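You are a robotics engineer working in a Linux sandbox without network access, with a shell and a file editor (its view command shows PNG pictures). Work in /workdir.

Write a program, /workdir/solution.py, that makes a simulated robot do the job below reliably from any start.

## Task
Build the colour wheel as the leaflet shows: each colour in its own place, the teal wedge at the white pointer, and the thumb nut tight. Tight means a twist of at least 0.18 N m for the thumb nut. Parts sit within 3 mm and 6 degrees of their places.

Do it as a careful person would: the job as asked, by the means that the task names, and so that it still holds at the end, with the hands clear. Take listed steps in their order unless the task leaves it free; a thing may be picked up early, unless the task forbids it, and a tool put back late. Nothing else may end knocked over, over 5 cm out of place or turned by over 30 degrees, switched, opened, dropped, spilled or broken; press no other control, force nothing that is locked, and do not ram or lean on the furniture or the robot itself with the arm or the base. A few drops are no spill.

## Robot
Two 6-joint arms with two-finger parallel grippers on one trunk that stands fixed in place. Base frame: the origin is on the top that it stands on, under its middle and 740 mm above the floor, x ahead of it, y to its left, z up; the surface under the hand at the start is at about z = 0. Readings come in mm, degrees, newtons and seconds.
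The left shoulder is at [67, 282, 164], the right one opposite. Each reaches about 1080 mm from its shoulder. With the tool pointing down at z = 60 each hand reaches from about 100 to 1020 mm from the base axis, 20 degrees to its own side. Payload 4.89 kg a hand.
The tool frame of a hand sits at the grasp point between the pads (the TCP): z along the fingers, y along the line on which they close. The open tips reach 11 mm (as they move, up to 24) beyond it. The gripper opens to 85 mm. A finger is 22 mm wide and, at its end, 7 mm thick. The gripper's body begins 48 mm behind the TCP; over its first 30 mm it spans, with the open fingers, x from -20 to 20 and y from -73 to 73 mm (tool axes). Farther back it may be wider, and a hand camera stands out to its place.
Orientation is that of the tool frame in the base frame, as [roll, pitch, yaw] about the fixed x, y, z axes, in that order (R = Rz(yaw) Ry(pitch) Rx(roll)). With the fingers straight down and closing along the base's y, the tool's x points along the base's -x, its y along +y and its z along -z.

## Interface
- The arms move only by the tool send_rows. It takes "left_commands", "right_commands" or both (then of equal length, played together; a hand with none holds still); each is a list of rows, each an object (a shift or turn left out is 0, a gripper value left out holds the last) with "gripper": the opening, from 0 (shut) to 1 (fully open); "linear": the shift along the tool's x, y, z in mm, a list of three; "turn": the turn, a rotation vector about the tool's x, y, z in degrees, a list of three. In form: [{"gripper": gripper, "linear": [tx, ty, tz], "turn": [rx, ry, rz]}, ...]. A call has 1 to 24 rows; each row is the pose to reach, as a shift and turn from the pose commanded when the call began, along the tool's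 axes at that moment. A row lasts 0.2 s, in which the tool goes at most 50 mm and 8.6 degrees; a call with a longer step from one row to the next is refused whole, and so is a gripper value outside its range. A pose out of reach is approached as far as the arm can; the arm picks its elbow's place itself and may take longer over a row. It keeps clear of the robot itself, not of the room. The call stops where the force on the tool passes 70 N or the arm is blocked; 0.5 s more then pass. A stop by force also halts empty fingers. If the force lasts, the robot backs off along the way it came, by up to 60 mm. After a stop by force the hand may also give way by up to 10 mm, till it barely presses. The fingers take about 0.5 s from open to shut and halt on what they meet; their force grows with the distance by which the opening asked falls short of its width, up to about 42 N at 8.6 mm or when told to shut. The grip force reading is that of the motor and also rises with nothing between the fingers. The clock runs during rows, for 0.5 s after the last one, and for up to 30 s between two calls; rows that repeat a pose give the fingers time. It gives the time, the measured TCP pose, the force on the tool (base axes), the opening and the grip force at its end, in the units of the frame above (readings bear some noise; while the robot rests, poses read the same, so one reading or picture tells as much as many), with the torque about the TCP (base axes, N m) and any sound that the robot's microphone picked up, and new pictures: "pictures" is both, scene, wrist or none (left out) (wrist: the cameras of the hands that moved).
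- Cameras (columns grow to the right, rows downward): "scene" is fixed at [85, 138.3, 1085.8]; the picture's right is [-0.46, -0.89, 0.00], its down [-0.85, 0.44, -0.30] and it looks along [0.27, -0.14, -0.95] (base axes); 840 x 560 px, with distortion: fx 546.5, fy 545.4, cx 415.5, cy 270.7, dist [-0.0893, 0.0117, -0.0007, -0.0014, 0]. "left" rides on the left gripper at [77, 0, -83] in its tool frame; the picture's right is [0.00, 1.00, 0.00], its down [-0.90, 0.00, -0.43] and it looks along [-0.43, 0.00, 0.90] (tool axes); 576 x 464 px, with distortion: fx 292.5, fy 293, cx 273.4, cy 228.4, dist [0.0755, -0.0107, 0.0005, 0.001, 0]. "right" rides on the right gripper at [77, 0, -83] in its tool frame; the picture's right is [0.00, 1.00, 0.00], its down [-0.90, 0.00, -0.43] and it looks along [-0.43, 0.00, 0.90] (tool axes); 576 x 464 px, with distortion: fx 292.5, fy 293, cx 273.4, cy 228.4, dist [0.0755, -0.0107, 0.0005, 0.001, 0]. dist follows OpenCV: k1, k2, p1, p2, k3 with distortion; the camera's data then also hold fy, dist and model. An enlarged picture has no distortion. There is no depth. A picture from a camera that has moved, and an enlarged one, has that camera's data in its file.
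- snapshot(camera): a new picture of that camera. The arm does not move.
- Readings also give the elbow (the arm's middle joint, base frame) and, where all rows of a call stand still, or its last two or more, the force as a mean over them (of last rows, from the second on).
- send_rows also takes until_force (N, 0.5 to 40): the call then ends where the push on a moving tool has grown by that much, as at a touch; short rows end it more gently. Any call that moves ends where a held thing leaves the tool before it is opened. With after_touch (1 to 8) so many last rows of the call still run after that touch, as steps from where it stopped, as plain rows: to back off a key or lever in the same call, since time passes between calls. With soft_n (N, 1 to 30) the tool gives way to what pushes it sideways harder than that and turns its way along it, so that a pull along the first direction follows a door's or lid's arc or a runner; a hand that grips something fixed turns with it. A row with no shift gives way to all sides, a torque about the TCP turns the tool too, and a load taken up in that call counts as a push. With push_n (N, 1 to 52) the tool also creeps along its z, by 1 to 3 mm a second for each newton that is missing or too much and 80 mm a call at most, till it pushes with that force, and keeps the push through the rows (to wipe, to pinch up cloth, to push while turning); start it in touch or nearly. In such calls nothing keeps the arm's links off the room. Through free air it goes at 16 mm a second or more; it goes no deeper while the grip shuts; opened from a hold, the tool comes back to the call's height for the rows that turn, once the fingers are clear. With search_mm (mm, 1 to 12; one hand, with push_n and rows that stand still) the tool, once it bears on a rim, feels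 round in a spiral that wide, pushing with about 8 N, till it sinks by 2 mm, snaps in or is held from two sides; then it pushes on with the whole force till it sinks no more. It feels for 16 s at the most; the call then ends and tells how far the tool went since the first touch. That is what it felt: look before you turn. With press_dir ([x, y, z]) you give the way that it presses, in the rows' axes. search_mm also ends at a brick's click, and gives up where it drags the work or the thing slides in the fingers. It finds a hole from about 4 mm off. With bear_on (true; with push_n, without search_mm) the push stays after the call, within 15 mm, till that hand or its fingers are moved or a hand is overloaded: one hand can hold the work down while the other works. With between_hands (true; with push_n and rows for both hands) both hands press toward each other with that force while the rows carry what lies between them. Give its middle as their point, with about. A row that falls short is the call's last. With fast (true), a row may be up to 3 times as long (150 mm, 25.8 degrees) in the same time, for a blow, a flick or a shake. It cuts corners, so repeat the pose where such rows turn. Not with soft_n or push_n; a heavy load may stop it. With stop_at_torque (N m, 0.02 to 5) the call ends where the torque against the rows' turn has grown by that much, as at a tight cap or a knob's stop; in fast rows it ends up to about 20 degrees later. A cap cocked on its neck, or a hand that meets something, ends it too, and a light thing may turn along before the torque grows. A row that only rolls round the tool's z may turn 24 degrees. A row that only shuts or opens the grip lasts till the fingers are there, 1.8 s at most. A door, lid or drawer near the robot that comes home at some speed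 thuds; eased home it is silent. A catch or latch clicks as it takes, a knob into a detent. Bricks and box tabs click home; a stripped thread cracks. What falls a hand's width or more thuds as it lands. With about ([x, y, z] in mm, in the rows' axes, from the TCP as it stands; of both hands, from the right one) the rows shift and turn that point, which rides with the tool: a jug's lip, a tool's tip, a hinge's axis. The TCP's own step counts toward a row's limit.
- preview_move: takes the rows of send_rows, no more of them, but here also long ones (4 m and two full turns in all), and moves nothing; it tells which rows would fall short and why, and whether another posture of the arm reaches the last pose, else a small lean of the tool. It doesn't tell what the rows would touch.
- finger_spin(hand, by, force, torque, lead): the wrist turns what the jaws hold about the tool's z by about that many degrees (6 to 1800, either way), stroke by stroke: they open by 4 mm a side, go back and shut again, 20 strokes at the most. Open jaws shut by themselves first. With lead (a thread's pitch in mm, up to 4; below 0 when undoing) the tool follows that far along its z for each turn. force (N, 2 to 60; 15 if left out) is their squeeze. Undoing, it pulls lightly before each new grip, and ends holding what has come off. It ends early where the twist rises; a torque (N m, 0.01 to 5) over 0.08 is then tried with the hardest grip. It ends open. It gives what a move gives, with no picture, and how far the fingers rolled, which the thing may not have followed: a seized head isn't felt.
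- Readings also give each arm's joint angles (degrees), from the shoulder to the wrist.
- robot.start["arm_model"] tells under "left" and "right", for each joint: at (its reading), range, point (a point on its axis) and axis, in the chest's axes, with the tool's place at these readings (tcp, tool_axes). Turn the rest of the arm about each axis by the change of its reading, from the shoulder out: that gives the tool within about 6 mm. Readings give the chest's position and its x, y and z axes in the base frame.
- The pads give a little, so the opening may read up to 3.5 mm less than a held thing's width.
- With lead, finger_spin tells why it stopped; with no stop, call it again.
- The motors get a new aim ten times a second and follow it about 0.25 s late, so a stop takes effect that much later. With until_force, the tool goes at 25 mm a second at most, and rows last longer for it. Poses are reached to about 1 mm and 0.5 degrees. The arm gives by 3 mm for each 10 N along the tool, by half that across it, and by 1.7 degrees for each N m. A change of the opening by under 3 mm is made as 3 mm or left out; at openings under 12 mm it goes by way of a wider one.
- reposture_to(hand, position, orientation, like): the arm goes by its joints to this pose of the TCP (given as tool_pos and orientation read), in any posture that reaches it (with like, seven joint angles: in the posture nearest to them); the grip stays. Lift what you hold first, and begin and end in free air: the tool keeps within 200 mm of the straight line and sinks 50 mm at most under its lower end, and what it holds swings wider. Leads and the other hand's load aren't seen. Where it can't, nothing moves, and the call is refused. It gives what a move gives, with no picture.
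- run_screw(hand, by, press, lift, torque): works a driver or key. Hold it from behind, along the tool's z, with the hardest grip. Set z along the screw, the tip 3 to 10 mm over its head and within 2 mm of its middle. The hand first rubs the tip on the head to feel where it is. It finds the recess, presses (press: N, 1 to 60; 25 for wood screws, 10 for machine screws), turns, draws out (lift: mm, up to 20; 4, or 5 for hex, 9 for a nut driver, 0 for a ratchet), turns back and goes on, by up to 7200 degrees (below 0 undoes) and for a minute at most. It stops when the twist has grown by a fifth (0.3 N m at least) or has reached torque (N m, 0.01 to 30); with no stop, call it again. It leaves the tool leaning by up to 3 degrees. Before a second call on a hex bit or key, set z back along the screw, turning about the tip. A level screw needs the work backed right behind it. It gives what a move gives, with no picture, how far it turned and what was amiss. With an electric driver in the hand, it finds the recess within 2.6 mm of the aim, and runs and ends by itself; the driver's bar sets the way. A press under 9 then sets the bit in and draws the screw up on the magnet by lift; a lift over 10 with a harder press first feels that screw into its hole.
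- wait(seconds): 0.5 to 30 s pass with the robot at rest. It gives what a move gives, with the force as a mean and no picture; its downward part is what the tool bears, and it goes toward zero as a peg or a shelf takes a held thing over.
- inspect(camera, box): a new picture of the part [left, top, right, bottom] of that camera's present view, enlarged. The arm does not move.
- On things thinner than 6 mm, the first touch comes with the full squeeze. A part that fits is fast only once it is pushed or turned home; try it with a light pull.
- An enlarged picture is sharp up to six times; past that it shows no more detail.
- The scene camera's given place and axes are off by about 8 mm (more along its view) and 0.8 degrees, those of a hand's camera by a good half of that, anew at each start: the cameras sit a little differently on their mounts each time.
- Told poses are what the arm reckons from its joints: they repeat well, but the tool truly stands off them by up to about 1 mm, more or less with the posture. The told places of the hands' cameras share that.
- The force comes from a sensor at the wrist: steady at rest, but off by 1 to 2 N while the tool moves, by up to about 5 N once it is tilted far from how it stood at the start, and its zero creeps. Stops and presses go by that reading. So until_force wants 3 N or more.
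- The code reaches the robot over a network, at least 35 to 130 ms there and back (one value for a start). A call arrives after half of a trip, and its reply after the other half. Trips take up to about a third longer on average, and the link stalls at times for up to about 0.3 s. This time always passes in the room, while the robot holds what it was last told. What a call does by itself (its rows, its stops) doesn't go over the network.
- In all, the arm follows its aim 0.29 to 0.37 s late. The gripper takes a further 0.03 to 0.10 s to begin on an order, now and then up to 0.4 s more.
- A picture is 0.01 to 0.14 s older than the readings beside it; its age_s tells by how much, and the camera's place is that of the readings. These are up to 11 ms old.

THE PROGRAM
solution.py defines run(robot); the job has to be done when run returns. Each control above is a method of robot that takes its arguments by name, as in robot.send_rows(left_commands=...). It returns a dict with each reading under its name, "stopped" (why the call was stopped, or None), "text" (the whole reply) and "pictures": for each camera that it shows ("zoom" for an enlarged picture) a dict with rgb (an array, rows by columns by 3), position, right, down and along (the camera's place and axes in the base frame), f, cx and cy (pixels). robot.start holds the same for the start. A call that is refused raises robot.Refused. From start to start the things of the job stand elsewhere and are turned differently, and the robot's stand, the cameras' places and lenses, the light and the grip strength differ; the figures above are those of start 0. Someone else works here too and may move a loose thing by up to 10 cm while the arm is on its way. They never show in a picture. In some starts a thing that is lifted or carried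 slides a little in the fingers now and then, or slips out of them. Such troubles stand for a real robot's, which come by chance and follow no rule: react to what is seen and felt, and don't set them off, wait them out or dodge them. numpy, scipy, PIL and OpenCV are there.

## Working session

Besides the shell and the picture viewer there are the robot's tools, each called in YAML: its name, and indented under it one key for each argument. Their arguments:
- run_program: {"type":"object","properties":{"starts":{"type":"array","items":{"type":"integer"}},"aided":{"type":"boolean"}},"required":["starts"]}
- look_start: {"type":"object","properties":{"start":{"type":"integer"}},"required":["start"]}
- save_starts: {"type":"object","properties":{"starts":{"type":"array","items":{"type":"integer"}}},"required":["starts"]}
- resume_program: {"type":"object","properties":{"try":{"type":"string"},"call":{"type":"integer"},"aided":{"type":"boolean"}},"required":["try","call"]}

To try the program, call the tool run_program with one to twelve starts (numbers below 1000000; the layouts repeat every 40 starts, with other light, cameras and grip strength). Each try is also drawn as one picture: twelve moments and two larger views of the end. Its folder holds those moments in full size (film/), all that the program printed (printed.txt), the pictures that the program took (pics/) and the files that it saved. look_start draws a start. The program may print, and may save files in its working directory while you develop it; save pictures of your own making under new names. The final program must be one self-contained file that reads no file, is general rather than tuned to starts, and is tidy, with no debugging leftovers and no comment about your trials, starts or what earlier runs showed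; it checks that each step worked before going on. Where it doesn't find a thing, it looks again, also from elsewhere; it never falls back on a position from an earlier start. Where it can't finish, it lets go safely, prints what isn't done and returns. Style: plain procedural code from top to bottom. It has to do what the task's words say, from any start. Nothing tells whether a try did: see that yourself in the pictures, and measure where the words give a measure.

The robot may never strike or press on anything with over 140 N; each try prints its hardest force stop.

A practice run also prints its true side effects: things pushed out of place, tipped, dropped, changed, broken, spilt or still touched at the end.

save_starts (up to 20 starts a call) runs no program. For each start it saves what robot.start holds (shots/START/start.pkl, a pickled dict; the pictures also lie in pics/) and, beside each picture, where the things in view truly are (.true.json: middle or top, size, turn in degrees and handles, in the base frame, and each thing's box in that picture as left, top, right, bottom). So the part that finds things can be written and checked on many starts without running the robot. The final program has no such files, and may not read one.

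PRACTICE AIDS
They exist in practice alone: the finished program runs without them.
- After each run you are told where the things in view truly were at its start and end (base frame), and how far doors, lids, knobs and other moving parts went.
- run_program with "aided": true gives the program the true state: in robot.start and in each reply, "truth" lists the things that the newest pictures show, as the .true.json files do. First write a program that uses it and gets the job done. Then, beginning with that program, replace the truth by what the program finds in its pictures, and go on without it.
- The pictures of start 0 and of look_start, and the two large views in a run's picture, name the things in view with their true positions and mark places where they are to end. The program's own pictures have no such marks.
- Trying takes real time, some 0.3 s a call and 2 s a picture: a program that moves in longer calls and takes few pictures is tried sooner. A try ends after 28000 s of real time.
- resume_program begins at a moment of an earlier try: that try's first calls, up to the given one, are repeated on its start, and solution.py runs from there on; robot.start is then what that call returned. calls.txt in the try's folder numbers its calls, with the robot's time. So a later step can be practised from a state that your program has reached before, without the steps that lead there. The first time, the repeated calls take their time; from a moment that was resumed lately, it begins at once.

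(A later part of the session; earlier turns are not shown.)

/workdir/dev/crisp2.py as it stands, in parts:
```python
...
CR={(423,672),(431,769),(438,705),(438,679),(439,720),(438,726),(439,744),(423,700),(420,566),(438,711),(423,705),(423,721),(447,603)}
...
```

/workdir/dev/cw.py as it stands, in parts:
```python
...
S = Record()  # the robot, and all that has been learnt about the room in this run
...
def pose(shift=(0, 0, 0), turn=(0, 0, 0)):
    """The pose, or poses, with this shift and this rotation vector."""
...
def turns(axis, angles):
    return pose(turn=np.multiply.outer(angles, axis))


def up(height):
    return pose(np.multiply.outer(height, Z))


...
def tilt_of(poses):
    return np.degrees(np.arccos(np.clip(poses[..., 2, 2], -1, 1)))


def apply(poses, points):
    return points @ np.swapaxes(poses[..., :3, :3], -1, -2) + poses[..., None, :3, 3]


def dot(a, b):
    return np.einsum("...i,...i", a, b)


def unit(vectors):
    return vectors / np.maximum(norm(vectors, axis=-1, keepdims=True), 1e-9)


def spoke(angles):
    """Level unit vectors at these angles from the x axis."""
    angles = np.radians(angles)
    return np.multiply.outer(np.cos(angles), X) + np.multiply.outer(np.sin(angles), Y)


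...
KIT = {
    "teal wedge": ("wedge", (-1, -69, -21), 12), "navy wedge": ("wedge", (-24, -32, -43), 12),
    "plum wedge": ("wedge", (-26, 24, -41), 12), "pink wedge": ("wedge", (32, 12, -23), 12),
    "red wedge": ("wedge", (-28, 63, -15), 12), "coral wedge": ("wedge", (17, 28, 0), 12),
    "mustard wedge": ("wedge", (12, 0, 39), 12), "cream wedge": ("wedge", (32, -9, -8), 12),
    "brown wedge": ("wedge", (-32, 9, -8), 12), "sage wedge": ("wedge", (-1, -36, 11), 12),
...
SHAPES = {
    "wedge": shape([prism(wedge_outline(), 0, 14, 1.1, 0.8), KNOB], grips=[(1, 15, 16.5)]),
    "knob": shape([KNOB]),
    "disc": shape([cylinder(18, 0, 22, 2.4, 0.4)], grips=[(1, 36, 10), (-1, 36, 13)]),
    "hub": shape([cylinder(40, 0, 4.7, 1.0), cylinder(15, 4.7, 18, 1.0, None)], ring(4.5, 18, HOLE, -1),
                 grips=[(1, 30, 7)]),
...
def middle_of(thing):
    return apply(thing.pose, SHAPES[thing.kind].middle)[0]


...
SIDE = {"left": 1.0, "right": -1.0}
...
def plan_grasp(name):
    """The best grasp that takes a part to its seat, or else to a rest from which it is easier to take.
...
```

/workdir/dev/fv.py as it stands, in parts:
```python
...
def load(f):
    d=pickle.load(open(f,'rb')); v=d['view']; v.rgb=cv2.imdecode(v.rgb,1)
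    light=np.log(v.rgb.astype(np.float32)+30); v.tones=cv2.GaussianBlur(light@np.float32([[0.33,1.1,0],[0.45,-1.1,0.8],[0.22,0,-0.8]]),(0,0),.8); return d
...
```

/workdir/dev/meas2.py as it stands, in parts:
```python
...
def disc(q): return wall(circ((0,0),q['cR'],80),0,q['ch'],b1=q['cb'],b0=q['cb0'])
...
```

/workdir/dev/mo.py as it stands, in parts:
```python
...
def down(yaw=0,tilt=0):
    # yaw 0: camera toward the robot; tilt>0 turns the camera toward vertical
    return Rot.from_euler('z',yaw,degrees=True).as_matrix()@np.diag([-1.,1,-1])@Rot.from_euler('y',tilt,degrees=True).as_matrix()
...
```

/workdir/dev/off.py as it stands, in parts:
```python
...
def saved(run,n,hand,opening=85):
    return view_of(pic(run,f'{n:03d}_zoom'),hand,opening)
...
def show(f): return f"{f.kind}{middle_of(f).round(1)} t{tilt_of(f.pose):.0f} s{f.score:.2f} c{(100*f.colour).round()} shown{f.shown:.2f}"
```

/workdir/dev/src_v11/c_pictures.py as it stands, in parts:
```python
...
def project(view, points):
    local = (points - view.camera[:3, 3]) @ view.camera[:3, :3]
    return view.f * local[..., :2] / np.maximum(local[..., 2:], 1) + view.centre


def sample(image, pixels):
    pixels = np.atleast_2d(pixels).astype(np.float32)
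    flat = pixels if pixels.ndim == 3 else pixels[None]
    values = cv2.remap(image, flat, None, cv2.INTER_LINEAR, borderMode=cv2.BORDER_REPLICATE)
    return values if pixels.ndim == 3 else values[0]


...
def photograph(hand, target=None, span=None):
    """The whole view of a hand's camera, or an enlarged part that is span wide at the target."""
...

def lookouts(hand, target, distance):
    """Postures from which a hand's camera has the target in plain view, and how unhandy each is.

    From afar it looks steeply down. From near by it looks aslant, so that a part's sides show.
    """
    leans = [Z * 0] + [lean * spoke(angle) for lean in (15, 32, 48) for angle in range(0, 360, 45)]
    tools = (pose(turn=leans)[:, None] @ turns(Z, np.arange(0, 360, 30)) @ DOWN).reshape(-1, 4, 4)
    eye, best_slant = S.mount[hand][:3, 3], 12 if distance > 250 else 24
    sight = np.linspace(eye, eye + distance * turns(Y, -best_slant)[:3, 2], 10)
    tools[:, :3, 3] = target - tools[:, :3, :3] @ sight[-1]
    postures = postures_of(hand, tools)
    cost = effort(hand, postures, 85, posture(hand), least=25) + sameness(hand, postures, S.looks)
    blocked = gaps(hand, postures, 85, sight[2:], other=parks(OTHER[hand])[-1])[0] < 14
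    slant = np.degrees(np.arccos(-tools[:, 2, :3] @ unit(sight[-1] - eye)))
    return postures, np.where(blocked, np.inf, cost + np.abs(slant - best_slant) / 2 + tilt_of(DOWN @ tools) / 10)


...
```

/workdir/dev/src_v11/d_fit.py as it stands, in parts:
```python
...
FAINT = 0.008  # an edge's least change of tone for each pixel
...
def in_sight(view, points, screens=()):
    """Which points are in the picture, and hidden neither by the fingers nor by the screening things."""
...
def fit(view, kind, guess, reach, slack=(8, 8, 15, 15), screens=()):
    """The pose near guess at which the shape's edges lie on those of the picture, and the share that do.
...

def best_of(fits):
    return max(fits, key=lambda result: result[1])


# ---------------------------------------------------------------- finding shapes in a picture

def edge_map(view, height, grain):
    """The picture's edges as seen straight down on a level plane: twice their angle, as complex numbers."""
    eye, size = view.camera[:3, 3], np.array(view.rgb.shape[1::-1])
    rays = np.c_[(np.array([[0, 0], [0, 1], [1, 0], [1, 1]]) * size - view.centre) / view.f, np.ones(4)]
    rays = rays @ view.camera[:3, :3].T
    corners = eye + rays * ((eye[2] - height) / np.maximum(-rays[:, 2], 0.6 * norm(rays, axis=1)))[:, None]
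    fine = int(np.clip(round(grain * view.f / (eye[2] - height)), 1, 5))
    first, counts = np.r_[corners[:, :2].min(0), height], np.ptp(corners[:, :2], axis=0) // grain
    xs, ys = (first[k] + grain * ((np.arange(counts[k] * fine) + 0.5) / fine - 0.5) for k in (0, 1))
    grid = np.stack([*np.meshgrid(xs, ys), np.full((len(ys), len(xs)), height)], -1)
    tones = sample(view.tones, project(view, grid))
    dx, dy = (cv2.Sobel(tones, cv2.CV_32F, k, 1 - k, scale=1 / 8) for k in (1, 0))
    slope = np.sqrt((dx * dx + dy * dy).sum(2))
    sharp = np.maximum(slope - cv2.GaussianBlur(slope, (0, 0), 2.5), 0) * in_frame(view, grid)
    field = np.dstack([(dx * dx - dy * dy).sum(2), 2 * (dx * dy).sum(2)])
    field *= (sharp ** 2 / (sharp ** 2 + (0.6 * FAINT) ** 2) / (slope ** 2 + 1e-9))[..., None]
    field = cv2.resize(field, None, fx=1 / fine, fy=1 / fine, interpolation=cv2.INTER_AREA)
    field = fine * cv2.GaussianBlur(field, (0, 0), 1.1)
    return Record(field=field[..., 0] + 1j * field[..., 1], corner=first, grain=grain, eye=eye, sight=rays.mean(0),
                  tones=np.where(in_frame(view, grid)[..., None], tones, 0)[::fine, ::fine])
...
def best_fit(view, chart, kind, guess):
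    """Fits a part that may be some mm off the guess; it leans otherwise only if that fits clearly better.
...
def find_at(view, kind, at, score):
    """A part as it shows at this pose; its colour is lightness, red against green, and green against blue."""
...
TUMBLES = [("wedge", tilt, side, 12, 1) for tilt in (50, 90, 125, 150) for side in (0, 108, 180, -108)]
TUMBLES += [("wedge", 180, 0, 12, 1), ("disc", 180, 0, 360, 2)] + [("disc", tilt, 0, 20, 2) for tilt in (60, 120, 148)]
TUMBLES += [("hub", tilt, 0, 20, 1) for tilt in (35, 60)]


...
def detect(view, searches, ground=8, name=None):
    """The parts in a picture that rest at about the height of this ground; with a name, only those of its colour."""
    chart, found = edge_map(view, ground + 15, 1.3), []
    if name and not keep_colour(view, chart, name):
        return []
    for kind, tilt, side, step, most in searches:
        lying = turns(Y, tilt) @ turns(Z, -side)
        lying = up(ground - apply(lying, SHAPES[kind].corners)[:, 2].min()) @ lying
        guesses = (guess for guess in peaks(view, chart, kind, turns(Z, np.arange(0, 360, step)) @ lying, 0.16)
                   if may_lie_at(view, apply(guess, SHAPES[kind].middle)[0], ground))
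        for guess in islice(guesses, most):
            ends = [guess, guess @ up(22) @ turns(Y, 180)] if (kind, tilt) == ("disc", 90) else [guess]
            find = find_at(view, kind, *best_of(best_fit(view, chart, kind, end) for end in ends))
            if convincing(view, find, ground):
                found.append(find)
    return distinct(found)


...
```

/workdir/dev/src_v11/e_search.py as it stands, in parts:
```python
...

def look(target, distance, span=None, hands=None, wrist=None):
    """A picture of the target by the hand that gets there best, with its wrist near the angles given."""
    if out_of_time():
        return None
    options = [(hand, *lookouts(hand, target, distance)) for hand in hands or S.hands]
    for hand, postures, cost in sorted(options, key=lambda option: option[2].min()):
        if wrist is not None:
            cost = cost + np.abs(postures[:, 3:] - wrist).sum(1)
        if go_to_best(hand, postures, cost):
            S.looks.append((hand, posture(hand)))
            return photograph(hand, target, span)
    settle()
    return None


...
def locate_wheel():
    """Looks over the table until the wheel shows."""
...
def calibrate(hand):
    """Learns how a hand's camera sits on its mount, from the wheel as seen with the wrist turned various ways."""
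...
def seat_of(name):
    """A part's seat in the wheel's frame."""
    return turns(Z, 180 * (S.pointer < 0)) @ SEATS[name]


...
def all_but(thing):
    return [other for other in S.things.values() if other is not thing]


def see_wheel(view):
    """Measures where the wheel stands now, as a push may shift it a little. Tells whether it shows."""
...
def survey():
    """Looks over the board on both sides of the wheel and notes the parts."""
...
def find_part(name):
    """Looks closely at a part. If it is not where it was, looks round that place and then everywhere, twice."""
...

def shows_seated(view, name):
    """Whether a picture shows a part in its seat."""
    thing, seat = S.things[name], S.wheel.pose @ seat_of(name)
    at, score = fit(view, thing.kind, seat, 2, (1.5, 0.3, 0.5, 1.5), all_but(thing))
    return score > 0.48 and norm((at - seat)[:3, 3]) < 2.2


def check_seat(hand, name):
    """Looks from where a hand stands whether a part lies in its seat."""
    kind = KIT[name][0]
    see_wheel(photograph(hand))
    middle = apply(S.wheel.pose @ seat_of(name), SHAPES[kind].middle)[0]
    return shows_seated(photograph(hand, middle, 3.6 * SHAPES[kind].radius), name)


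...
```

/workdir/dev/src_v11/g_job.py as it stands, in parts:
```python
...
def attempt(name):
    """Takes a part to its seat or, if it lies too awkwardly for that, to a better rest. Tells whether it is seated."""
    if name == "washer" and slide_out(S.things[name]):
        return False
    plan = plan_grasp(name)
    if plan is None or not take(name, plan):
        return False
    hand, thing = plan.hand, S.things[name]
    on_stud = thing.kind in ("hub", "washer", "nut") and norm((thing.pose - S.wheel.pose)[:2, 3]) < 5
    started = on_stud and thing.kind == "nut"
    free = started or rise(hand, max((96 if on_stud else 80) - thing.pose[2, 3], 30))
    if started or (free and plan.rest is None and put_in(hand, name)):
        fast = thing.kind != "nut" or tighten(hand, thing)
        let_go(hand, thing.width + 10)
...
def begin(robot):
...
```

```bash
cd /workdir; cat dev/src/f_handling.py; cat dev/off.py
```

```text
# ---------------------------------------------------------------- choosing a grasp

SPINS = turns(Z, np.arange(0, 360, 15))
SPARE = 16  # how much wider than a part the fingers open to come round it
BACK = pose(-70 * Z)  # from a grasp to where the hand stands off and looks
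SIDE_GRIPS = {"disc": (11, 36, 22), "nut": (20, 30, 27)}  # for a part that lies: where to hold it, its width and length


def grasp_at(at, across, depth, cost, spins=SPINS, end=0, lean=90, shallow=False):
    """A grasp whose fingertips reach depth beyond a pose in the part's frame; it may also be spun about the part."""
    return Record(tools=spins @ at @ up(depth - tip_of(across)), width=across, cost=cost + 8 * shallow,
                  end=end, lean=lean, shallow=shallow)


def grasps(kind):
    """The ways to hold a part: from one of its ends or, if it has toppled, from the side or at its edges."""
    for end, across, depth in SHAPES[kind].grips:
        for lean in 0, 12, -12, 25, -25, 38, -38, 50, -50:
            at = up(depth + end * dot(np.abs(spoke(lean)), (8, 11, 0))) @ turns(Y, 90 + 90 * end + lean)
            yield grasp_at(at, across, 8, abs(lean) / 3, end=end, lean=lean, shallow=0 < depth < 3)
    if kind in SIDE_GRIPS:
        height, diameter, length = SIDE_GRIPS[kind]
        for roll in 0, 180:
            for lean in 70, 90, 110:
                yield grasp_at(up(height) @ turns(Y, lean) @ turns(Z, roll), diameter, 5, 15)
            for depth in 5, -1:
                yield grasp_at(up(length / 2) @ turns(Y, 90) @ turns(Z, roll + 90), length, depth, 20 - depth)
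    for roll in turns(Z, [0, 180]) if kind == "wedge" else ():
        for x, across, sign in (-8, 41, 1), (22, 57, -1):
            for lean in 0, 30, 55, 80:
                yield grasp_at(pose((x, 0, 5)) @ turns(Y, sign * lean) @ roll, across, 8, 15, SPINS[:1], -1, lean)
        for side in 1, -1:
            for way in 78, 108, 138:
                at = pose((19, -19 * side, 7)) @ turns(Z, way * side - 90) @ turns(X, -90) @ roll
                yield grasp_at(at, 14, 7, 15, SPINS[:1])


def work_effort(hand, tools, across, thing):
    """How unhandy it is to take or leave a part with the tool at each of these poses."""
    slant = tilt_of(DOWN @ tools)
    cost = np.where(slant < 56, slant / 3, np.inf) + sameness(hand, postures_of(hand, tools), S.misses)
    for at, opening in ((tools, across + SPARE), (tools, across), (tools @ BACK, across + SPARE),
                        (tools @ up(-25), across + SPARE), (up(12) @ tools @ up(-12), across)):
        free = np.isfinite(cost)
        if free.any():
            cost[free] += effort(hand, postures_of(hand, at[free]), opening, posture(hand), ignore=thing) / 3
    return cost


def rests(hand, thing, tilt):
    """Poses with this tilt in which a part could be left on free spots of the board, handy to be taken up again."""
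    body, aslant = SHAPES[thing.kind], 0 < tilt < 180
    spots = places((-70, -20, 30, 80), (-350, -300, -250, -200, 200, 250, 300, 350))
    room = np.min([norm((spots - middle_of(other))[:, :2], axis=1) - SHAPES[other.kind].radius
                   for other in all_but(thing)], axis=0) - body.radius
    cost = np.abs(postures_of(hand, pose(spots) @ DOWN)[:, 1] - 380) + 5 * np.maximum(70 - room, 0)
    best = [k for k in np.argsort(cost) if room[k] > -20][:6]
    lying = turns(Z, np.arange(0, 360, 30) if aslant else [0]) @ turns(Y, tilt) @ pose(-body.middle)
    poses = (pose(spots[best])[:, None] @ lying).reshape(-1, 1, 4, 4) @ SPINS
    poses = up(BOARD_TOP - apply(poses, body.corners)[..., 2].min(-1)) @ poses
    again = np.min([work_effort(hand, poses[:, :1] @ grasp.tools[::6], grasp.width, thing).min(1)
                    for grasp in grasps(thing.kind)
                    if grasp.end == (-1 if tilt == 180 else 1) and abs(grasp.lean) == 50 * aslant], axis=0)
    return poses[[k for k in np.argsort(again) if again[k] < again.min() + 25][:24 if aslant else 3]].reshape(-1, 4, 4)


def rolled_level(thing):
    """A part's pose; a round part is taken as rolled about its axis so that its y is level."""
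    if thing.kind == "wedge":
        return thing.pose
    axis = thing.pose[:3, 2]
    return pose(thing.pose[:3, 3]) @ turns(Z, np.degrees(np.arctan2(axis[1], axis[0]))) @ turns(Y, tilt_of(thing.pose))


def plan_grasp(name):
    """The best grasp that takes a part to its seat, or else to a rest from which it is easier to take.

    A wedge that is left aslant on the board tips back on to its base.
    """
    thing, best = S.things[name], Record(cost=np.inf)
    part, seat, options = rolled_level(thing), S.wheel.pose @ seat_of(name), []
    for hand in S.hands:
        for grasp in grasps(thing.kind):
            cost = work_effort(hand, part @ grasp.tools, grasp.width, thing) + grasp.cost
            if np.isfinite(cost).any():
                options.append((hand, grasp, cost))
    options.sort(key=lambda option: option[2].min())
    aslant = [(50, 200), (70, 280)] if thing.kind == "wedge" else [(90, 240)]
    for tilt, detour in (None, 0), (0, 110), *aslant, (180, 420):
        goals = {}
        for hand, grasp, cost in options:
            if cost.min() + detour > best.cost or (tilt is None and thing.kind == "nut" and grasp.lean):
                continue
            if tilt is not None and hand not in goals:
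                goals[hand] = rests(hand, thing, tilt)
            tools = seat @ grasp.tools if tilt is None else goals[hand] @ grasp.tools[0]
            there = work_effort(hand, up(5) @ tools, grasp.width, thing)
            cost = cost + detour + (there if tilt is None and thing.kind == "wedge" else there.min(initial=np.inf))
            if cost.min() < best.cost:
                best = Record(cost=cost.min(), hand=hand, width=grasp.width, rest=tilt, part=part,
                              tool=grasp.tools[cost.argmin()], shallow=grasp.shallow)
    return best if np.isfinite(best.cost) else None


# ---------------------------------------------------------------- taking a part and setting it down

def holds(hand, thing):
    return -4.5 < width(hand) - thing.width < 3


def feel(hand, goal, step, force=5):
    """Moves slowly toward the goal and stops at a touch. Tells whether it got there untouched."""
    return straight(hand, goal, step, until_force=force)


def rise(hand, height):
    """Lifts the tool by that much or by less, aslant where the robot is in the way. Tells whether it came up freely."""
    for share in 1, 0.4:
        for lean in 0, 0.5, 1, 4:
            way = Z - lean * S.aim[hand][:3, 2]
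            path = line(S.aim[hand], pose(share * height * way / way[2]) @ S.aim[hand], 12)
            if in_reach(hand, path):
                return send(hand, path, until_force=7)
    return True


def let_go(hand, opening):
    """Opens the fingers and draws the hand back."""
    set_fingers(hand, opening)
    straight(hand, S.aim[hand] @ BACK, 18)


def take(name, plan):
    """Stands off from a part, looks where it lies now and grips it."""
    hand, thing = plan.hand, S.things[name]
    standoff, there = postures_of(hand, plan.part @ plan.tool @ np.array([BACK, np.eye(4)]))
    S.misses.append((hand, there))
    if not (make_way(hand, [standoff, there]) and travel(hand, standoff, plan.width + SPARE)):
        return False
    view, level = photograph(hand, middle_of(thing), 130), abs(plan.part[2, 2]) > 0.999
    at, score = fit(view, thing.kind, plan.part, 4, (2, 0.7, 0.2, 5) if level else (2, 2, 8, 8))
    goal = at @ plan.tool
    if score < 0.45 or norm((at - plan.part)[:3, 3]) > 8 or not in_reach(hand, line(S.aim[hand], goal, 15)):
        return False
    thing.pose, thing.width = at, plan.width
    S.upset.add(name)
    straight(hand, goal @ up(-45))
    deeper = up(3.5 * plan.shallow)  # a shallow grip feels for the surface that the part lies on
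    clear = feel(hand, goal @ up(-6), 4, 7) and feel(hand, goal @ deeper, 1.2)
    if (inv(goal) @ S.aim[hand])[2, 3] < -3.5:
        straight(hand, goal @ BACK, 15)
        return False
    if plan.shallow or not clear:  # the tips reach farther as they shut, so the arm needs time to give
        for spare in np.linspace(SPARE, 0, 6)[1:]:
            set_fingers(hand, plan.width + spare)
    set_fingers(hand, 0)
    if not holds(hand, thing):
        let_go(hand, plan.width + SPARE)
        return False
    if thing.kind == "washer" and "stand" not in S.things:
        S.things["stand"] = Record(kind="washer", pose=at)
    thing.held = inv(S.aim[hand]) @ at
    S.misses.pop()
    return True


def slide_out(washer):
    """Slides the washer outward under the shut fingertips if it lies among the knobs, where no grip has room."""
    x, y, z = apply(inv(S.wheel.pose), washer.pose[:3, 3])[0]
    if not (42 < np.hypot(x, y) < 80 and z < 62):
        return False
    lane = S.wheel.pose @ turns(Z, 18 + 36 * (np.degrees(np.arctan2(y, x)) // 36))
    x, y, z = apply(inv(lane), washer.pose[:3, 3])[0]
    start = max(x + 3, 54)  # clear of the hub plate
    tools = lane @ pose((start, y - np.clip(y, -6, 6), z + 65)) @ turns(Z, [0, 180]) @ DOWN
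    for hand in S.hands:
        postures = postures_of(hand, tools)
        if go_to_best(hand, postures, effort(hand, postures, 85, posture(hand))):
            set_fingers(hand, 0)
            feel(hand, up(-48) @ S.aim[hand], 2.4)
            press(hand, push_n=6)
            for radius in start, 94:
                shift = (apply(lane, radius * X)[0] - tool(hand)[:3, 3]) * (1, 1, 0)
                straight(hand, pose(shift) @ S.aim[hand], 3, push_n=6)
                S.aim[hand] = tool(hand)
            straight(hand, S.aim[hand] @ BACK, 18)
            return True
    return False


def tip_over(hand):
    """Brushes across above the stud, as a washer that has turned on edge in the fingers stays standing beside it."""
    set_fingers(hand, 40)
    lowest = apply(tool(hand), hand_balls(40)[:, :3])[:, 2].min()
    above = up(S.wheel.pose[2, 3] + 86.5 - lowest) @ S.aim[hand]
    for shift in 0, 34, -34, 0:
        feel(hand, pose(shift * above[:3, 1] * (1, 1, 0)) @ above, 3)


def carry(hand, thing, goals, height):
    """Carries a part to that height over the handiest of the goals, and gives that goal."""
    tools = goals @ inv(thing.held)
    cost = work_effort(hand, up(5) @ tools, thing.width, thing)
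    load = thing, apply(thing.held, SHAPES[thing.kind].corners[::3])
    for k in np.argsort(cost)[:4]:
        if np.isfinite(cost[k]) and holds(hand, thing):
            above, there = postures_of(hand, up([height, 0]) @ tools[k])
            if make_way(hand, [above, there]) and travel(hand, above, load=load):
                return goals[k]
            S.misses.append((hand, there))
    return None


def see_held(hand, thing):
    """Measures how a part sits in the fingers now. Tells whether it is there."""
    thing.pose = tool(hand) @ thing.held
    if not holds(hand, thing):
        return False
    view = photograph(hand, middle_of(thing), 2.6 * SHAPES[thing.kind].radius + 20)
    at, score = fit(view, thing.kind, view.tool @ thing.held, 3, (3, 3, 3, 5))
    if score < 0.55:
        slid = [view.tool @ pose(shift) @ thing.held @ pose(turn=lean * thing.held[1, :3])
                for shift in (0 * Z, 5 * Z, 5 * X, -5 * X) for lean in (0, -10, 10)]
        at, score = best_of([(at, score + 0.05)] + [fit(view, thing.kind, guess, 4, (4, 4, 8, 8)) for guess in slid])
    if score > 0.35:
        thing.pose, thing.held = at, inv(view.tool) @ at
    return score > 0.35


def has_room(hand, thing, goal):
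    """Whether the hand can set a part at the goal and draw back, as the part now sits in the fingers."""
    tools = up(5) @ goal @ inv(thing.held) @ np.array([np.eye(4), BACK])
    own, rest = gaps(hand, postures_of(hand, tools), thing.width, ignore=thing)
    return own.min() > -5 and rest.min() > -3


def put_down(hand, thing, tilt):
    """Lays a held part on a free spot of the board or, failing that, on whatever is right under it."""
    goal = carry(hand, thing, rests(hand, thing, tilt), 50)
    if not holds(hand, thing):
        return
    if see_held(hand, thing) and goal is not None and has_room(hand, thing, goal):
        straight(hand, up(14) @ goal @ inv(thing.held), 12)
    lowest = apply(S.aim[hand] @ thing.held, SHAPES[thing.kind].corners)[:, 2].min()
    feel(hand, up(-lowest - 3) @ S.aim[hand], max(lowest / 20, 1.2))
    thing.pose = tool(hand) @ thing.held
    let_go(hand, thing.width + SPARE)


def home_in(hand, goal):
    """Comes down to goal from one side, again and again with a better aim, until the tool reads right."""
    aim = goal
    for _ in range(4):
        way = up([6, 6, 6, 6, 6, 4.5, 3, 1.5, 0, 0]) @ aim
        way[1:3] = pose(2 * spoke(posture(hand)[0] + 90)) @ way[1:3]
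        if not send(hand, way, until_force=6):
            return
        miss = (tool(hand) - goal)[:3, 3]
        if norm(miss[:2]) < 0.3:
            return
        aim = pose(-miss) @ aim


def press(hand, **options):
    """Presses lightly where the tool stands."""
    S.now = S.robot.send_rows(**{hand + "_commands": [{"linear": [0, 0, 0]}] * 4}, **options)
    S.aim[hand] = tool(hand)


def put_in(hand, name):
    """Lines a held part up over its seat by eye and lowers it in by feel. Tells whether it went in."""
    thing, seat = S.things[name], seat_of(name)
    entry = (43.5 if thing.kind in ("wedge", "disc") else 84) - seat[2, 3]
    short = {"washer": 7, "nut": 9.3}.get(thing.kind, 3)  # how far over its seat it may stop: on the pads or the thread
    goals = S.wheel.pose @ (seat[None] if thing.kind == "wedge" else seat @ SPINS)
    goal = carry(hand, thing, goals, max(entry + 20, 44))
    seat = goal if goal is None else inv(S.wheel.pose) @ goal
    if goal is None or not (see_held(hand, thing) and see_wheel(photograph(hand))):
        return False
    for radius in 2, 3, 4:
        if not (holds(hand, thing) and has_room(hand, thing, S.wheel.pose @ seat)):
            return False
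        feel(hand, up(entry + 7.5) @ S.wheel.pose @ seat @ inv(thing.held), 5)
        if not (see_held(hand, thing) and has_room(hand, thing, S.wheel.pose @ seat)):
            return False
        see_wheel(photograph(hand))
        goal = S.wheel.pose @ seat @ inv(thing.held)
        home_in(hand, up(entry + 2) @ goal)
        feel(hand, up(goal[2, 3] - 2 - tool(hand)[2, 3]) @ S.aim[hand], 1 + entry / 50)
        touched = tool(hand)[2, 3] - goal[2, 3]
        if thing.kind == "nut" and holds(hand, thing):  # it may hang on the stud's chamfer
            press(hand, push_n=6)
        if tool(hand)[2, 3] - goal[2, 3] > short and holds(hand, thing):
            press(hand, push_n=8, search_mm=radius, press_dir=(-S.aim[hand][2, :3]).tolist())
        height = tool(hand)[2, 3] - goal[2, 3]
        if height < short or (thing.kind == "nut" and height < touched - 2.2):
            thing.pose = tool(hand) @ thing.held
            return holds(hand, thing)
    return False


def twist(hand, nut):
    """Turns the nut on with the hardest grip, a little at a time. Tells whether that takes a firm twist."""
    straight(hand, S.aim[hand] @ turns(Z, -30))
    idle, torques = S.now[hand + "_wrist_torque"][2], []
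    set_fingers(hand, 0)
    for _ in range(14):
        straight(hand, S.aim[hand] @ turns(Z, 2))
        torques.append(S.now[hand + "_wrist_torque"][2] - idle)
        if len(torques) > 2 and not 0.07 < np.median(torques[-3:]) < 0.34:
            break
    return holds(hand, nut) and np.sort(torques)[-2] > 0.26


def tighten(hand, nut):
    """Runs the nut down its stud and pulls it tight. Tells whether it is."""
    for _ in range(6):
        S.now = S.robot.finger_spin(hand=hand, by=1800, force=15, torque=0.3, lead=1.25)
        S.aim[hand] = tool(hand)
        if twist(hand, nut):
            return True
        if not holds(hand, nut):
            break
    return False
"""offline: rebuilds S from a self-contained run's saved pictures"""
import sys,json,glob,re,pickle,cv2,numpy as np
import cw
from cw import *
np.set_printoptions(precision=2,suppress=True,linewidth=200)
def pic(run,name):
    p=json.load(open(f'/workdir/runs/{run}/pics/{name}.json')); p['rgb']=cv2.imread(f'/workdir/runs/{run}/pics/{name}.png')[...,::-1].copy(); return p
def saved(run,n,hand,opening=85):
    return view_of(pic(run,f'{n:03d}_zoom'),hand,opening)
def setup(run,left,right,wheel,seated=0):
    s0=pickle.load(open('/workdir/shots/0/start.pkl','rb'))
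    cw.begin(Record(start=s0))
    S.board=S.wheel.pose=pose((*wheel,0)); S.things['wheel']=S.wheel
    look0=cw.look; todo=list(left)+list(right)
    cw.look=lambda t,d,s,hands,w: saved(run,todo.pop(0),hands[0])
    for h in SIDE: cw.calibrate(h)
    cw.look=look0; cw.note_wheel(S.wheel.pose); S.pointer=1.0
    for n in list(KIT)[:seated]: S.things[n]=Record(kind=KIT[n][0],pose=S.wheel.pose@seat_of(n)); S.seated.append(n)
    S.aim={h:arm_at(h,parks(h)[1:2])[0][0] for h in SIDE}
def show(f): return f"{f.kind}{middle_of(f).round(1)} t{tilt_of(f.pose):.0f} s{f.score:.2f} c{(100*f.colour).round()} shown{f.shown:.2f}"
```

```bash
cd /workdir/dev; export OMP_NUM_THREADS=1 OPENBLAS_NUM_THREADS=1
python3 - <<'E'
import re
def sub(f,a,b):
    s=open('src/'+f).read(); assert s.count(a)==1,(f,a,s.count(a)); open('src/'+f,'w').write(s.replace(a,b))
sub('c_pictures.py','def lookouts(hand, target, distance):','def lookouts(hand, target, distance, axis):')
sub('c_pictures.py','''    From afar it looks steeply down. From near by it looks aslant, so that a part's sides show.
''','''    From afar it looks steeply down. From near by it looks aslant, so that a part's sides show.
    If a part's axis is given, it looks at about 45 degrees to that.
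''')
sub('c_pictures.py','''    slant = np.degrees(np.arccos(-tools[:, 2, :3] @ unit(sight[-1] - eye)))
''','''    rays = tools[:, :3, :3] @ unit(sight[-1] - eye)
    if axis is not None:
        cost += 150 * np.abs(np.abs(rays @ axis) - 0.72)
    slant = np.degrees(np.arccos(-rays[:, 2]))
''')
sub('e_search.py','def look(target, distance, span=None, hands=None, wrist=None):','def look(target, distance, span=None, hands=None, wrist=None, axis=None):')
sub('e_search.py','lookouts(hand, target, distance))','lookouts(hand, target, distance, axis))')
sub('d_fit.py','''TUMBLES += [("wedge", 180, 0, 12, 1), ("disc", 180, 0, 360, 2)] + [("disc", tilt, 0, 20, 2) for tilt in (60, 120, 148)]
TUMBLES += [("hub", tilt, 0, 20, 1) for tilt in (35, 60)]
''','''TUMBLES += [("wedge", 180, 0, 12, 1), ("disc", 60, 0, 20, 2), ("hub", 35, 0, 20, 1), ("hub", 60, 0, 20, 1)]
''')
sub('d_fit.py','''            ends = [guess, guess @ up(22) @ turns(Y, 180)] if (kind, tilt) == ("disc", 90) else [guess]
            find = find_at(view, kind, *best_of(best_fit(view, chart, kind, end) for end in ends))
''','''            find = find_at(view, kind, *best_fit(view, chart, kind, guess))
''')
sub('d_fit.py','''def best_of(fits):
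    return max(fits, key=lambda result: result[1])
''','''def best_of(fits):
    return max(fits, key=lambda result: result[1])


def rim_softness(view, guess, screens):
    """Above zero if the end of a disc that is on top in guess shows the soft rounding of its top.

    Below zero if it shows the two crisp borders of its underside's chamfer; zero if the picture doesn't tell.
    """
    at, score = fit(view, "disc", guess, 3, (2, 2, 4, 4), screens)
    eye, out, rows = apply(inv(at), view.camera[:3, 3])[0], spoke(np.arange(0, 360, 2)), []
    for border, side in (16.2 * out + 22 * Z, Z), (18 * out + 20.2 * Z, out):
        sight = unit(eye - border)
        across = unit(np.cross(np.cross(Z, out), sight))
        scan = apply(at, border[:, None] + np.linspace(-2, 2, 33)[:, None] * across[:, None])
        tones = cv2.blur(sample(view.tones, project(view, scan)), (1, 9))
        slope = norm(tones[:, 2:] - tones[:, :-2], axis=2)
        sharp = slope[:, 7:-7] - np.maximum(slope[:, 5:-9], slope[:, 9:-5])
        plain = (dot(sight, unit(out + Z)) > 0.6) & (dot(sight, side) > 0.2) & in_sight(view, scan[:, 16], screens)
        rows += list(np.c_[np.maximum(sharp.max(1), 0), slope[:, 7:-7].max(1)][plain])
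    if score < 0.4 or len(rows) < 60:
        return 0.0
    sharp, slope = np.mean(rows, axis=0)
    return 0.42 - sharp / (slope + 1.5 * FAINT)
''')
sub('e_search.py','''def shows_seated(view, name):''','''def tell_ends(disc):
    """Turns a disc's pose end for end if close looks at its rim say so, as its outline is the same either way."""
    middle, axis, votes = middle_of(disc), disc.pose[:3, 2], 0.0
    other_way = disc.pose @ up(22) @ turns(Y, 180)
    for _ in range(4):
        view = look(middle, 210, 70, axis=axis)
        if view and dot(view.camera[:3, 3] - middle, axis) > 0:
            votes += rim_softness(view, disc.pose, all_but(disc))
        elif view:
            votes -= rim_softness(view, other_way, all_but(disc))
        if abs(votes) > 0.18:
            break
    if votes < 0:
        disc.pose = other_way


def shows_seated(view, name):''')
sub('e_search.py','''    """Looks from where a hand stands whether a part lies in its seat."""
    kind = KIT[name][0]
    see_wheel(photograph(hand))
    middle = apply(S.wheel.pose @ seat_of(name), SHAPES[kind].middle)[0]
    return shows_seated(photograph(hand, middle, 3.6 * SHAPES[kind].radius), name)
''','''    """Looks from where a hand stands whether a part lies in its seat, the right way up."""
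    thing = S.things[name]
    see_wheel(photograph(hand))
    seat, body = S.wheel.pose @ seat_of(name), SHAPES[thing.kind]
    view = photograph(hand, apply(seat, body.middle)[0], 3.6 * body.radius)
    return shows_seated(view, name) and (thing.kind != "disc" or rim_softness(view, seat, all_but(thing)) > -0.06)
''')
sub('g_job.py','''    plan = plan_grasp(name)
''','''    if KIT[name][0] == "disc":
        tell_ends(S.things[name])
    plan = plan_grasp(name)
''')
E
python3 build.py; awk 'length>120' cw.py | wc -l
cat > rim_off.py <<'E'
from off import *
from crisp2 import CR
s0=pickle.load(open('/workdir/shots/0/start.pkl','rb')); cw.begin(Record(start=s0)); R=[]
for run,n,seated,at,s,old in pickle.load(open('heldset.pkl','rb')):
    v=saved(run,n,'left',46 if seated else 36); eye=apply(inv(at),v.camera[:3,3])[0]
    R.append((int(run[-3:]),n,seated,np.degrees(np.arccos(unit(eye-11*Z)[2])),(int(run[-3:]),n) in CR,rim_softness(v,pose((0.7,-0.5,0.4))@old[0],[])))
R=np.array(R,float); print(R[R[:,4]==1])
for lo,hi in (0,20),(20,30),(30,40),(40,50),(50,60),(60,70),(70,90):
    k=(R[:,3]>=lo)&(R[:,3]<hi)&(R[:,4]==0)
    if k.any(): print(lo,hi,k.sum(),'zero',(R[k,5]==0).sum(),np.sort(R[k,5][R[k,5]!=0])[:4],np.median(R[k,5]))
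E
time python3 rim_off.py; cat wrap.py | head -60; cat sol_dev.py
```

```text
0
[[420.   566.     0.    28.29   1.    -0.09]
 [423.   672.     0.    70.93   1.    -0.36]
 [423.   700.     0.    67.87   1.    -0.42]
 [423.   705.     0.    67.72   1.    -0.42]
 [423.   721.     1.    61.57   1.    -0.1 ]
 [431.   769.     0.    69.6    1.    -0.24]
 [438.   679.     0.    74.79   1.     0.  ]
 [438.   705.     0.    85.71   1.     0.  ]
 [438.   711.     0.    84.56   1.     0.  ]
 [438.   726.     1.    74.73   1.    -0.24]
 [439.   720.     0.    50.1    1.    -0.09]
 [439.   744.     0.    48.82   1.    -0.09]
 [447.   603.     0.    32.76   1.    -0.13]]
0 20 76 zero 0 [0.08 0.09 0.14 0.15] 0.3215556740760803
20 30 77 zero 0 [0.14 0.18 0.21 0.22] 0.2983609735965729
30 40 176 zero 0 [0.17 0.21 0.22 0.23] 0.3068854510784149
40 50 50 zero 0 [0.16 0.2  0.22 0.25] 0.306962251663208
50 60 5 zero 0 [0.18 0.21 0.31 0.34] 0.31360310316085815
60 70 1 zero 0 [0.37] 0.37013259530067444
70 90 15 zero 10 [0.06 0.24 0.28 0.3 ] 0.0
"""dev wrapper: logs to log.txt, saves fits and checkpoints"""
import sys,os,time,pickle,traceback,copy
import numpy as np, cv2
cv2.setNumThreads(1)
import cw
from cw import *
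np.set_printoptions(precision=2,suppress=True,linewidth=200)
LOG=open('log.txt','a',buffering=1); depth=[0]; calls=[0]; stack=[]; cur=['']; lastreply=[None]; lastprev=['']
def log(*a): print(f"{calls[0]:4d} {S.now['t'] if hasattr(S,'now') else 0:6.1f} "+' '*depth[0]+' '.join(str(x) for x in a),file=LOG)
def short(v):
    if isinstance(v,np.ndarray):
        if v.shape==(4,4): return f"<{v[:3,3].round(1)} t{tilt_of(v):.1f}>"
        return str(v.round(1)) if v.size<8 else f"arr{v.shape}"
    if isinstance(v,Record):
        if hasattr(v,'rgb'): return f"view({v.hand})"
        if hasattr(v,'cost'): return f"plan({v.hand} cost {v.cost:.0f} rest {v.rest} w{v.width} lean {180-tilt_of(v.tool):.0f} U{postures_of(v.hand,v.part@v.tool).round()})"
        return f"{v.kind}{middle_of(v).round(1)}t{tilt_of(v.pose):.0f}"+(f" s{v.score:.2f}" if hasattr(v,'score') else '')+(f" c{(v.colour*100).round()}" if hasattr(v,'colour') else '')
    if isinstance(v,(list,tuple)): return '['+', '.join(short(x) for x in v)+']'
    if isinstance(v,dict): return '{..}'
    if isinstance(v,float): return f"{v:.2f}"
    return str(v)
class Proxy:
    def __init__(s,r): s.r=r; s.start=r.start; s.Refused=r.Refused
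    def __getattr__(s,k):
        f=getattr(s.r,k)
        def g(**kw):
            try: r=f(**kw)
            except s.Refused as x: log('REFUSED',k,x); calls[0]+=1; raise
            calls[0]+=1
            if k=='send_rows': lastreply[0]=r
            if k=='preview_move': lastprev[0]=r['text']
            if r.get('stopped') or k=='finger_spin' or 'search_mm' in kw or 'sound' in r['text'] or 'heard' in r['text']:
                h='left' if 'left_commands' in kw or kw.get('hand')=='left' else 'right'
                log('!',k,r.get('stopped'),'|',' '.join(l for l in r['text'].split('\n') if not l.startswith(('left','right','chest','t:','stopped')))[:420],'F',r.get(h+'_force'),'T',r.get(h+'_wrist_torque'),'P',r.get(h+'_tool_pos'),'w',r.get(h+'_grip_width'))
            return r
        return g
def state(): return {k:v for k,v in vars(S).items() if k not in('robot','now')}
def trace(n,args=True):
    f=getattr(cw,n)
    def g(*a,**k):
        if n=='install': cur[0]=a[0]
        if n in('install','tighten','put_in'): pickle.dump(state(),open(f'ck_{calls[0]:04d}_{n}_{cur[0].replace(" ","_")}.pkl','wb'))
        if args: log(n,*[short(x)[:70] for x in a])
        depth[0]+=1; stack.append(n); t=time.process_time()
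        try: r=f(*a,**k)
        finally: depth[0]-=1; stack.pop()
        if args or not(r is True or r is np.True_ or isinstance(r,np.ndarray) or (n=='found_seated' and r is False)): log(' =',n,short(r),f"cpu{time.process_time()-t:.1f}" if time.process_time()-t>1 else '')
        return r
    setattr(cw,n,g)
def install_hooks():
    for n in 'locate_wheel calibrate survey install spot take put_in put_down tighten review in_seat slide_out'.split(): hasattr(cw,n) and trace(n)
    for n in 'plan_grasp detect check_seat carry travel make_way feel see_held see_wheel shows_seated twist rise'.split(): hasattr(cw,n) and trace(n,False)
    send0=cw.send
    def send(h,path,*a,**k):
        r=send0(h,path,*a,**k)
        if not r and not lastreply[0].get('stopped'): log('send short',h,'U',postures_of(h,path[-1]).round(),'at',posture(h).round(),'J',S.now[h+'_joint angles'],'|',' '.join(l for l in lastreply[0]['text'].split('\n') if not l.startswith(('left','right','chest','t:')))[:300])
        return r
    cw.send=send
    reach0=cw.in_reach
    def in_reach(h,path):
import os,sys
os.environ.setdefault('OMP_NUM_THREADS','1'); os.environ.setdefault('OPENBLAS_NUM_THREADS','1')
sys.path.insert(0,'/workdir/dev')
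import wrap
def run(robot): wrap.main(robot)
real	0m14.415s
user	0m13.222s
sys	0m0.793s
```

```bash
cd /workdir/dev; sed -i 's/return 0.42 - sharp/return 0.38 - sharp/' src/d_fit.py; sed -i 's/all_but(thing)) > -0.06)/all_but(thing)) > -0.1)/' src/e_search.py; python3 build.py
cp cw.py /workdir/solution.py
cat >> /workdir/solution.py <<'E'


def run(robot):
    begin(robot)
    locate_wheel()
    for hand in SIDE:
        calibrate(hand)
    survey()
    soft0 = rim_softness
    for name in list(KIT)[10:14]:
        S.looks = []
        if not find_part(name):
            print(name, "not found"); continue
        disc = S.things[name]
        middle, axis = middle_of(disc), disc.pose[:3, 2]
        other = disc.pose @ up(22) @ turns(Y, 180)
        print(name, middle.round(), "tilt", tilt_of(disc.pose).round(), axis.round(2))
        for k in range(4 if tilt_of(disc.pose) > 20 else 1):
            view = look(middle, 210, 70, axis=axis)
            if view is None:
                print("  no view"); continue
            c = dot(unit(view.camera[:3, 3] - middle), axis)
            guess = disc.pose if c > 0 else other
            at, score = fit(view, "disc", guess, 3, (2, 2, 4, 4), all_but(disc))
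            soft = rim_softness(view, guess, all_but(disc))
            print("  ", view.hand, "angle %.0f" % np.degrees(np.arccos(c)), "score %.2f" % score, "soft %.2f" % soft)
            cv2.imwrite("rim_%s_%d_%+.2f.png" % (name.split()[0], k, soft), view.rgb[..., ::-1])
E
```

```text
(no output)
```

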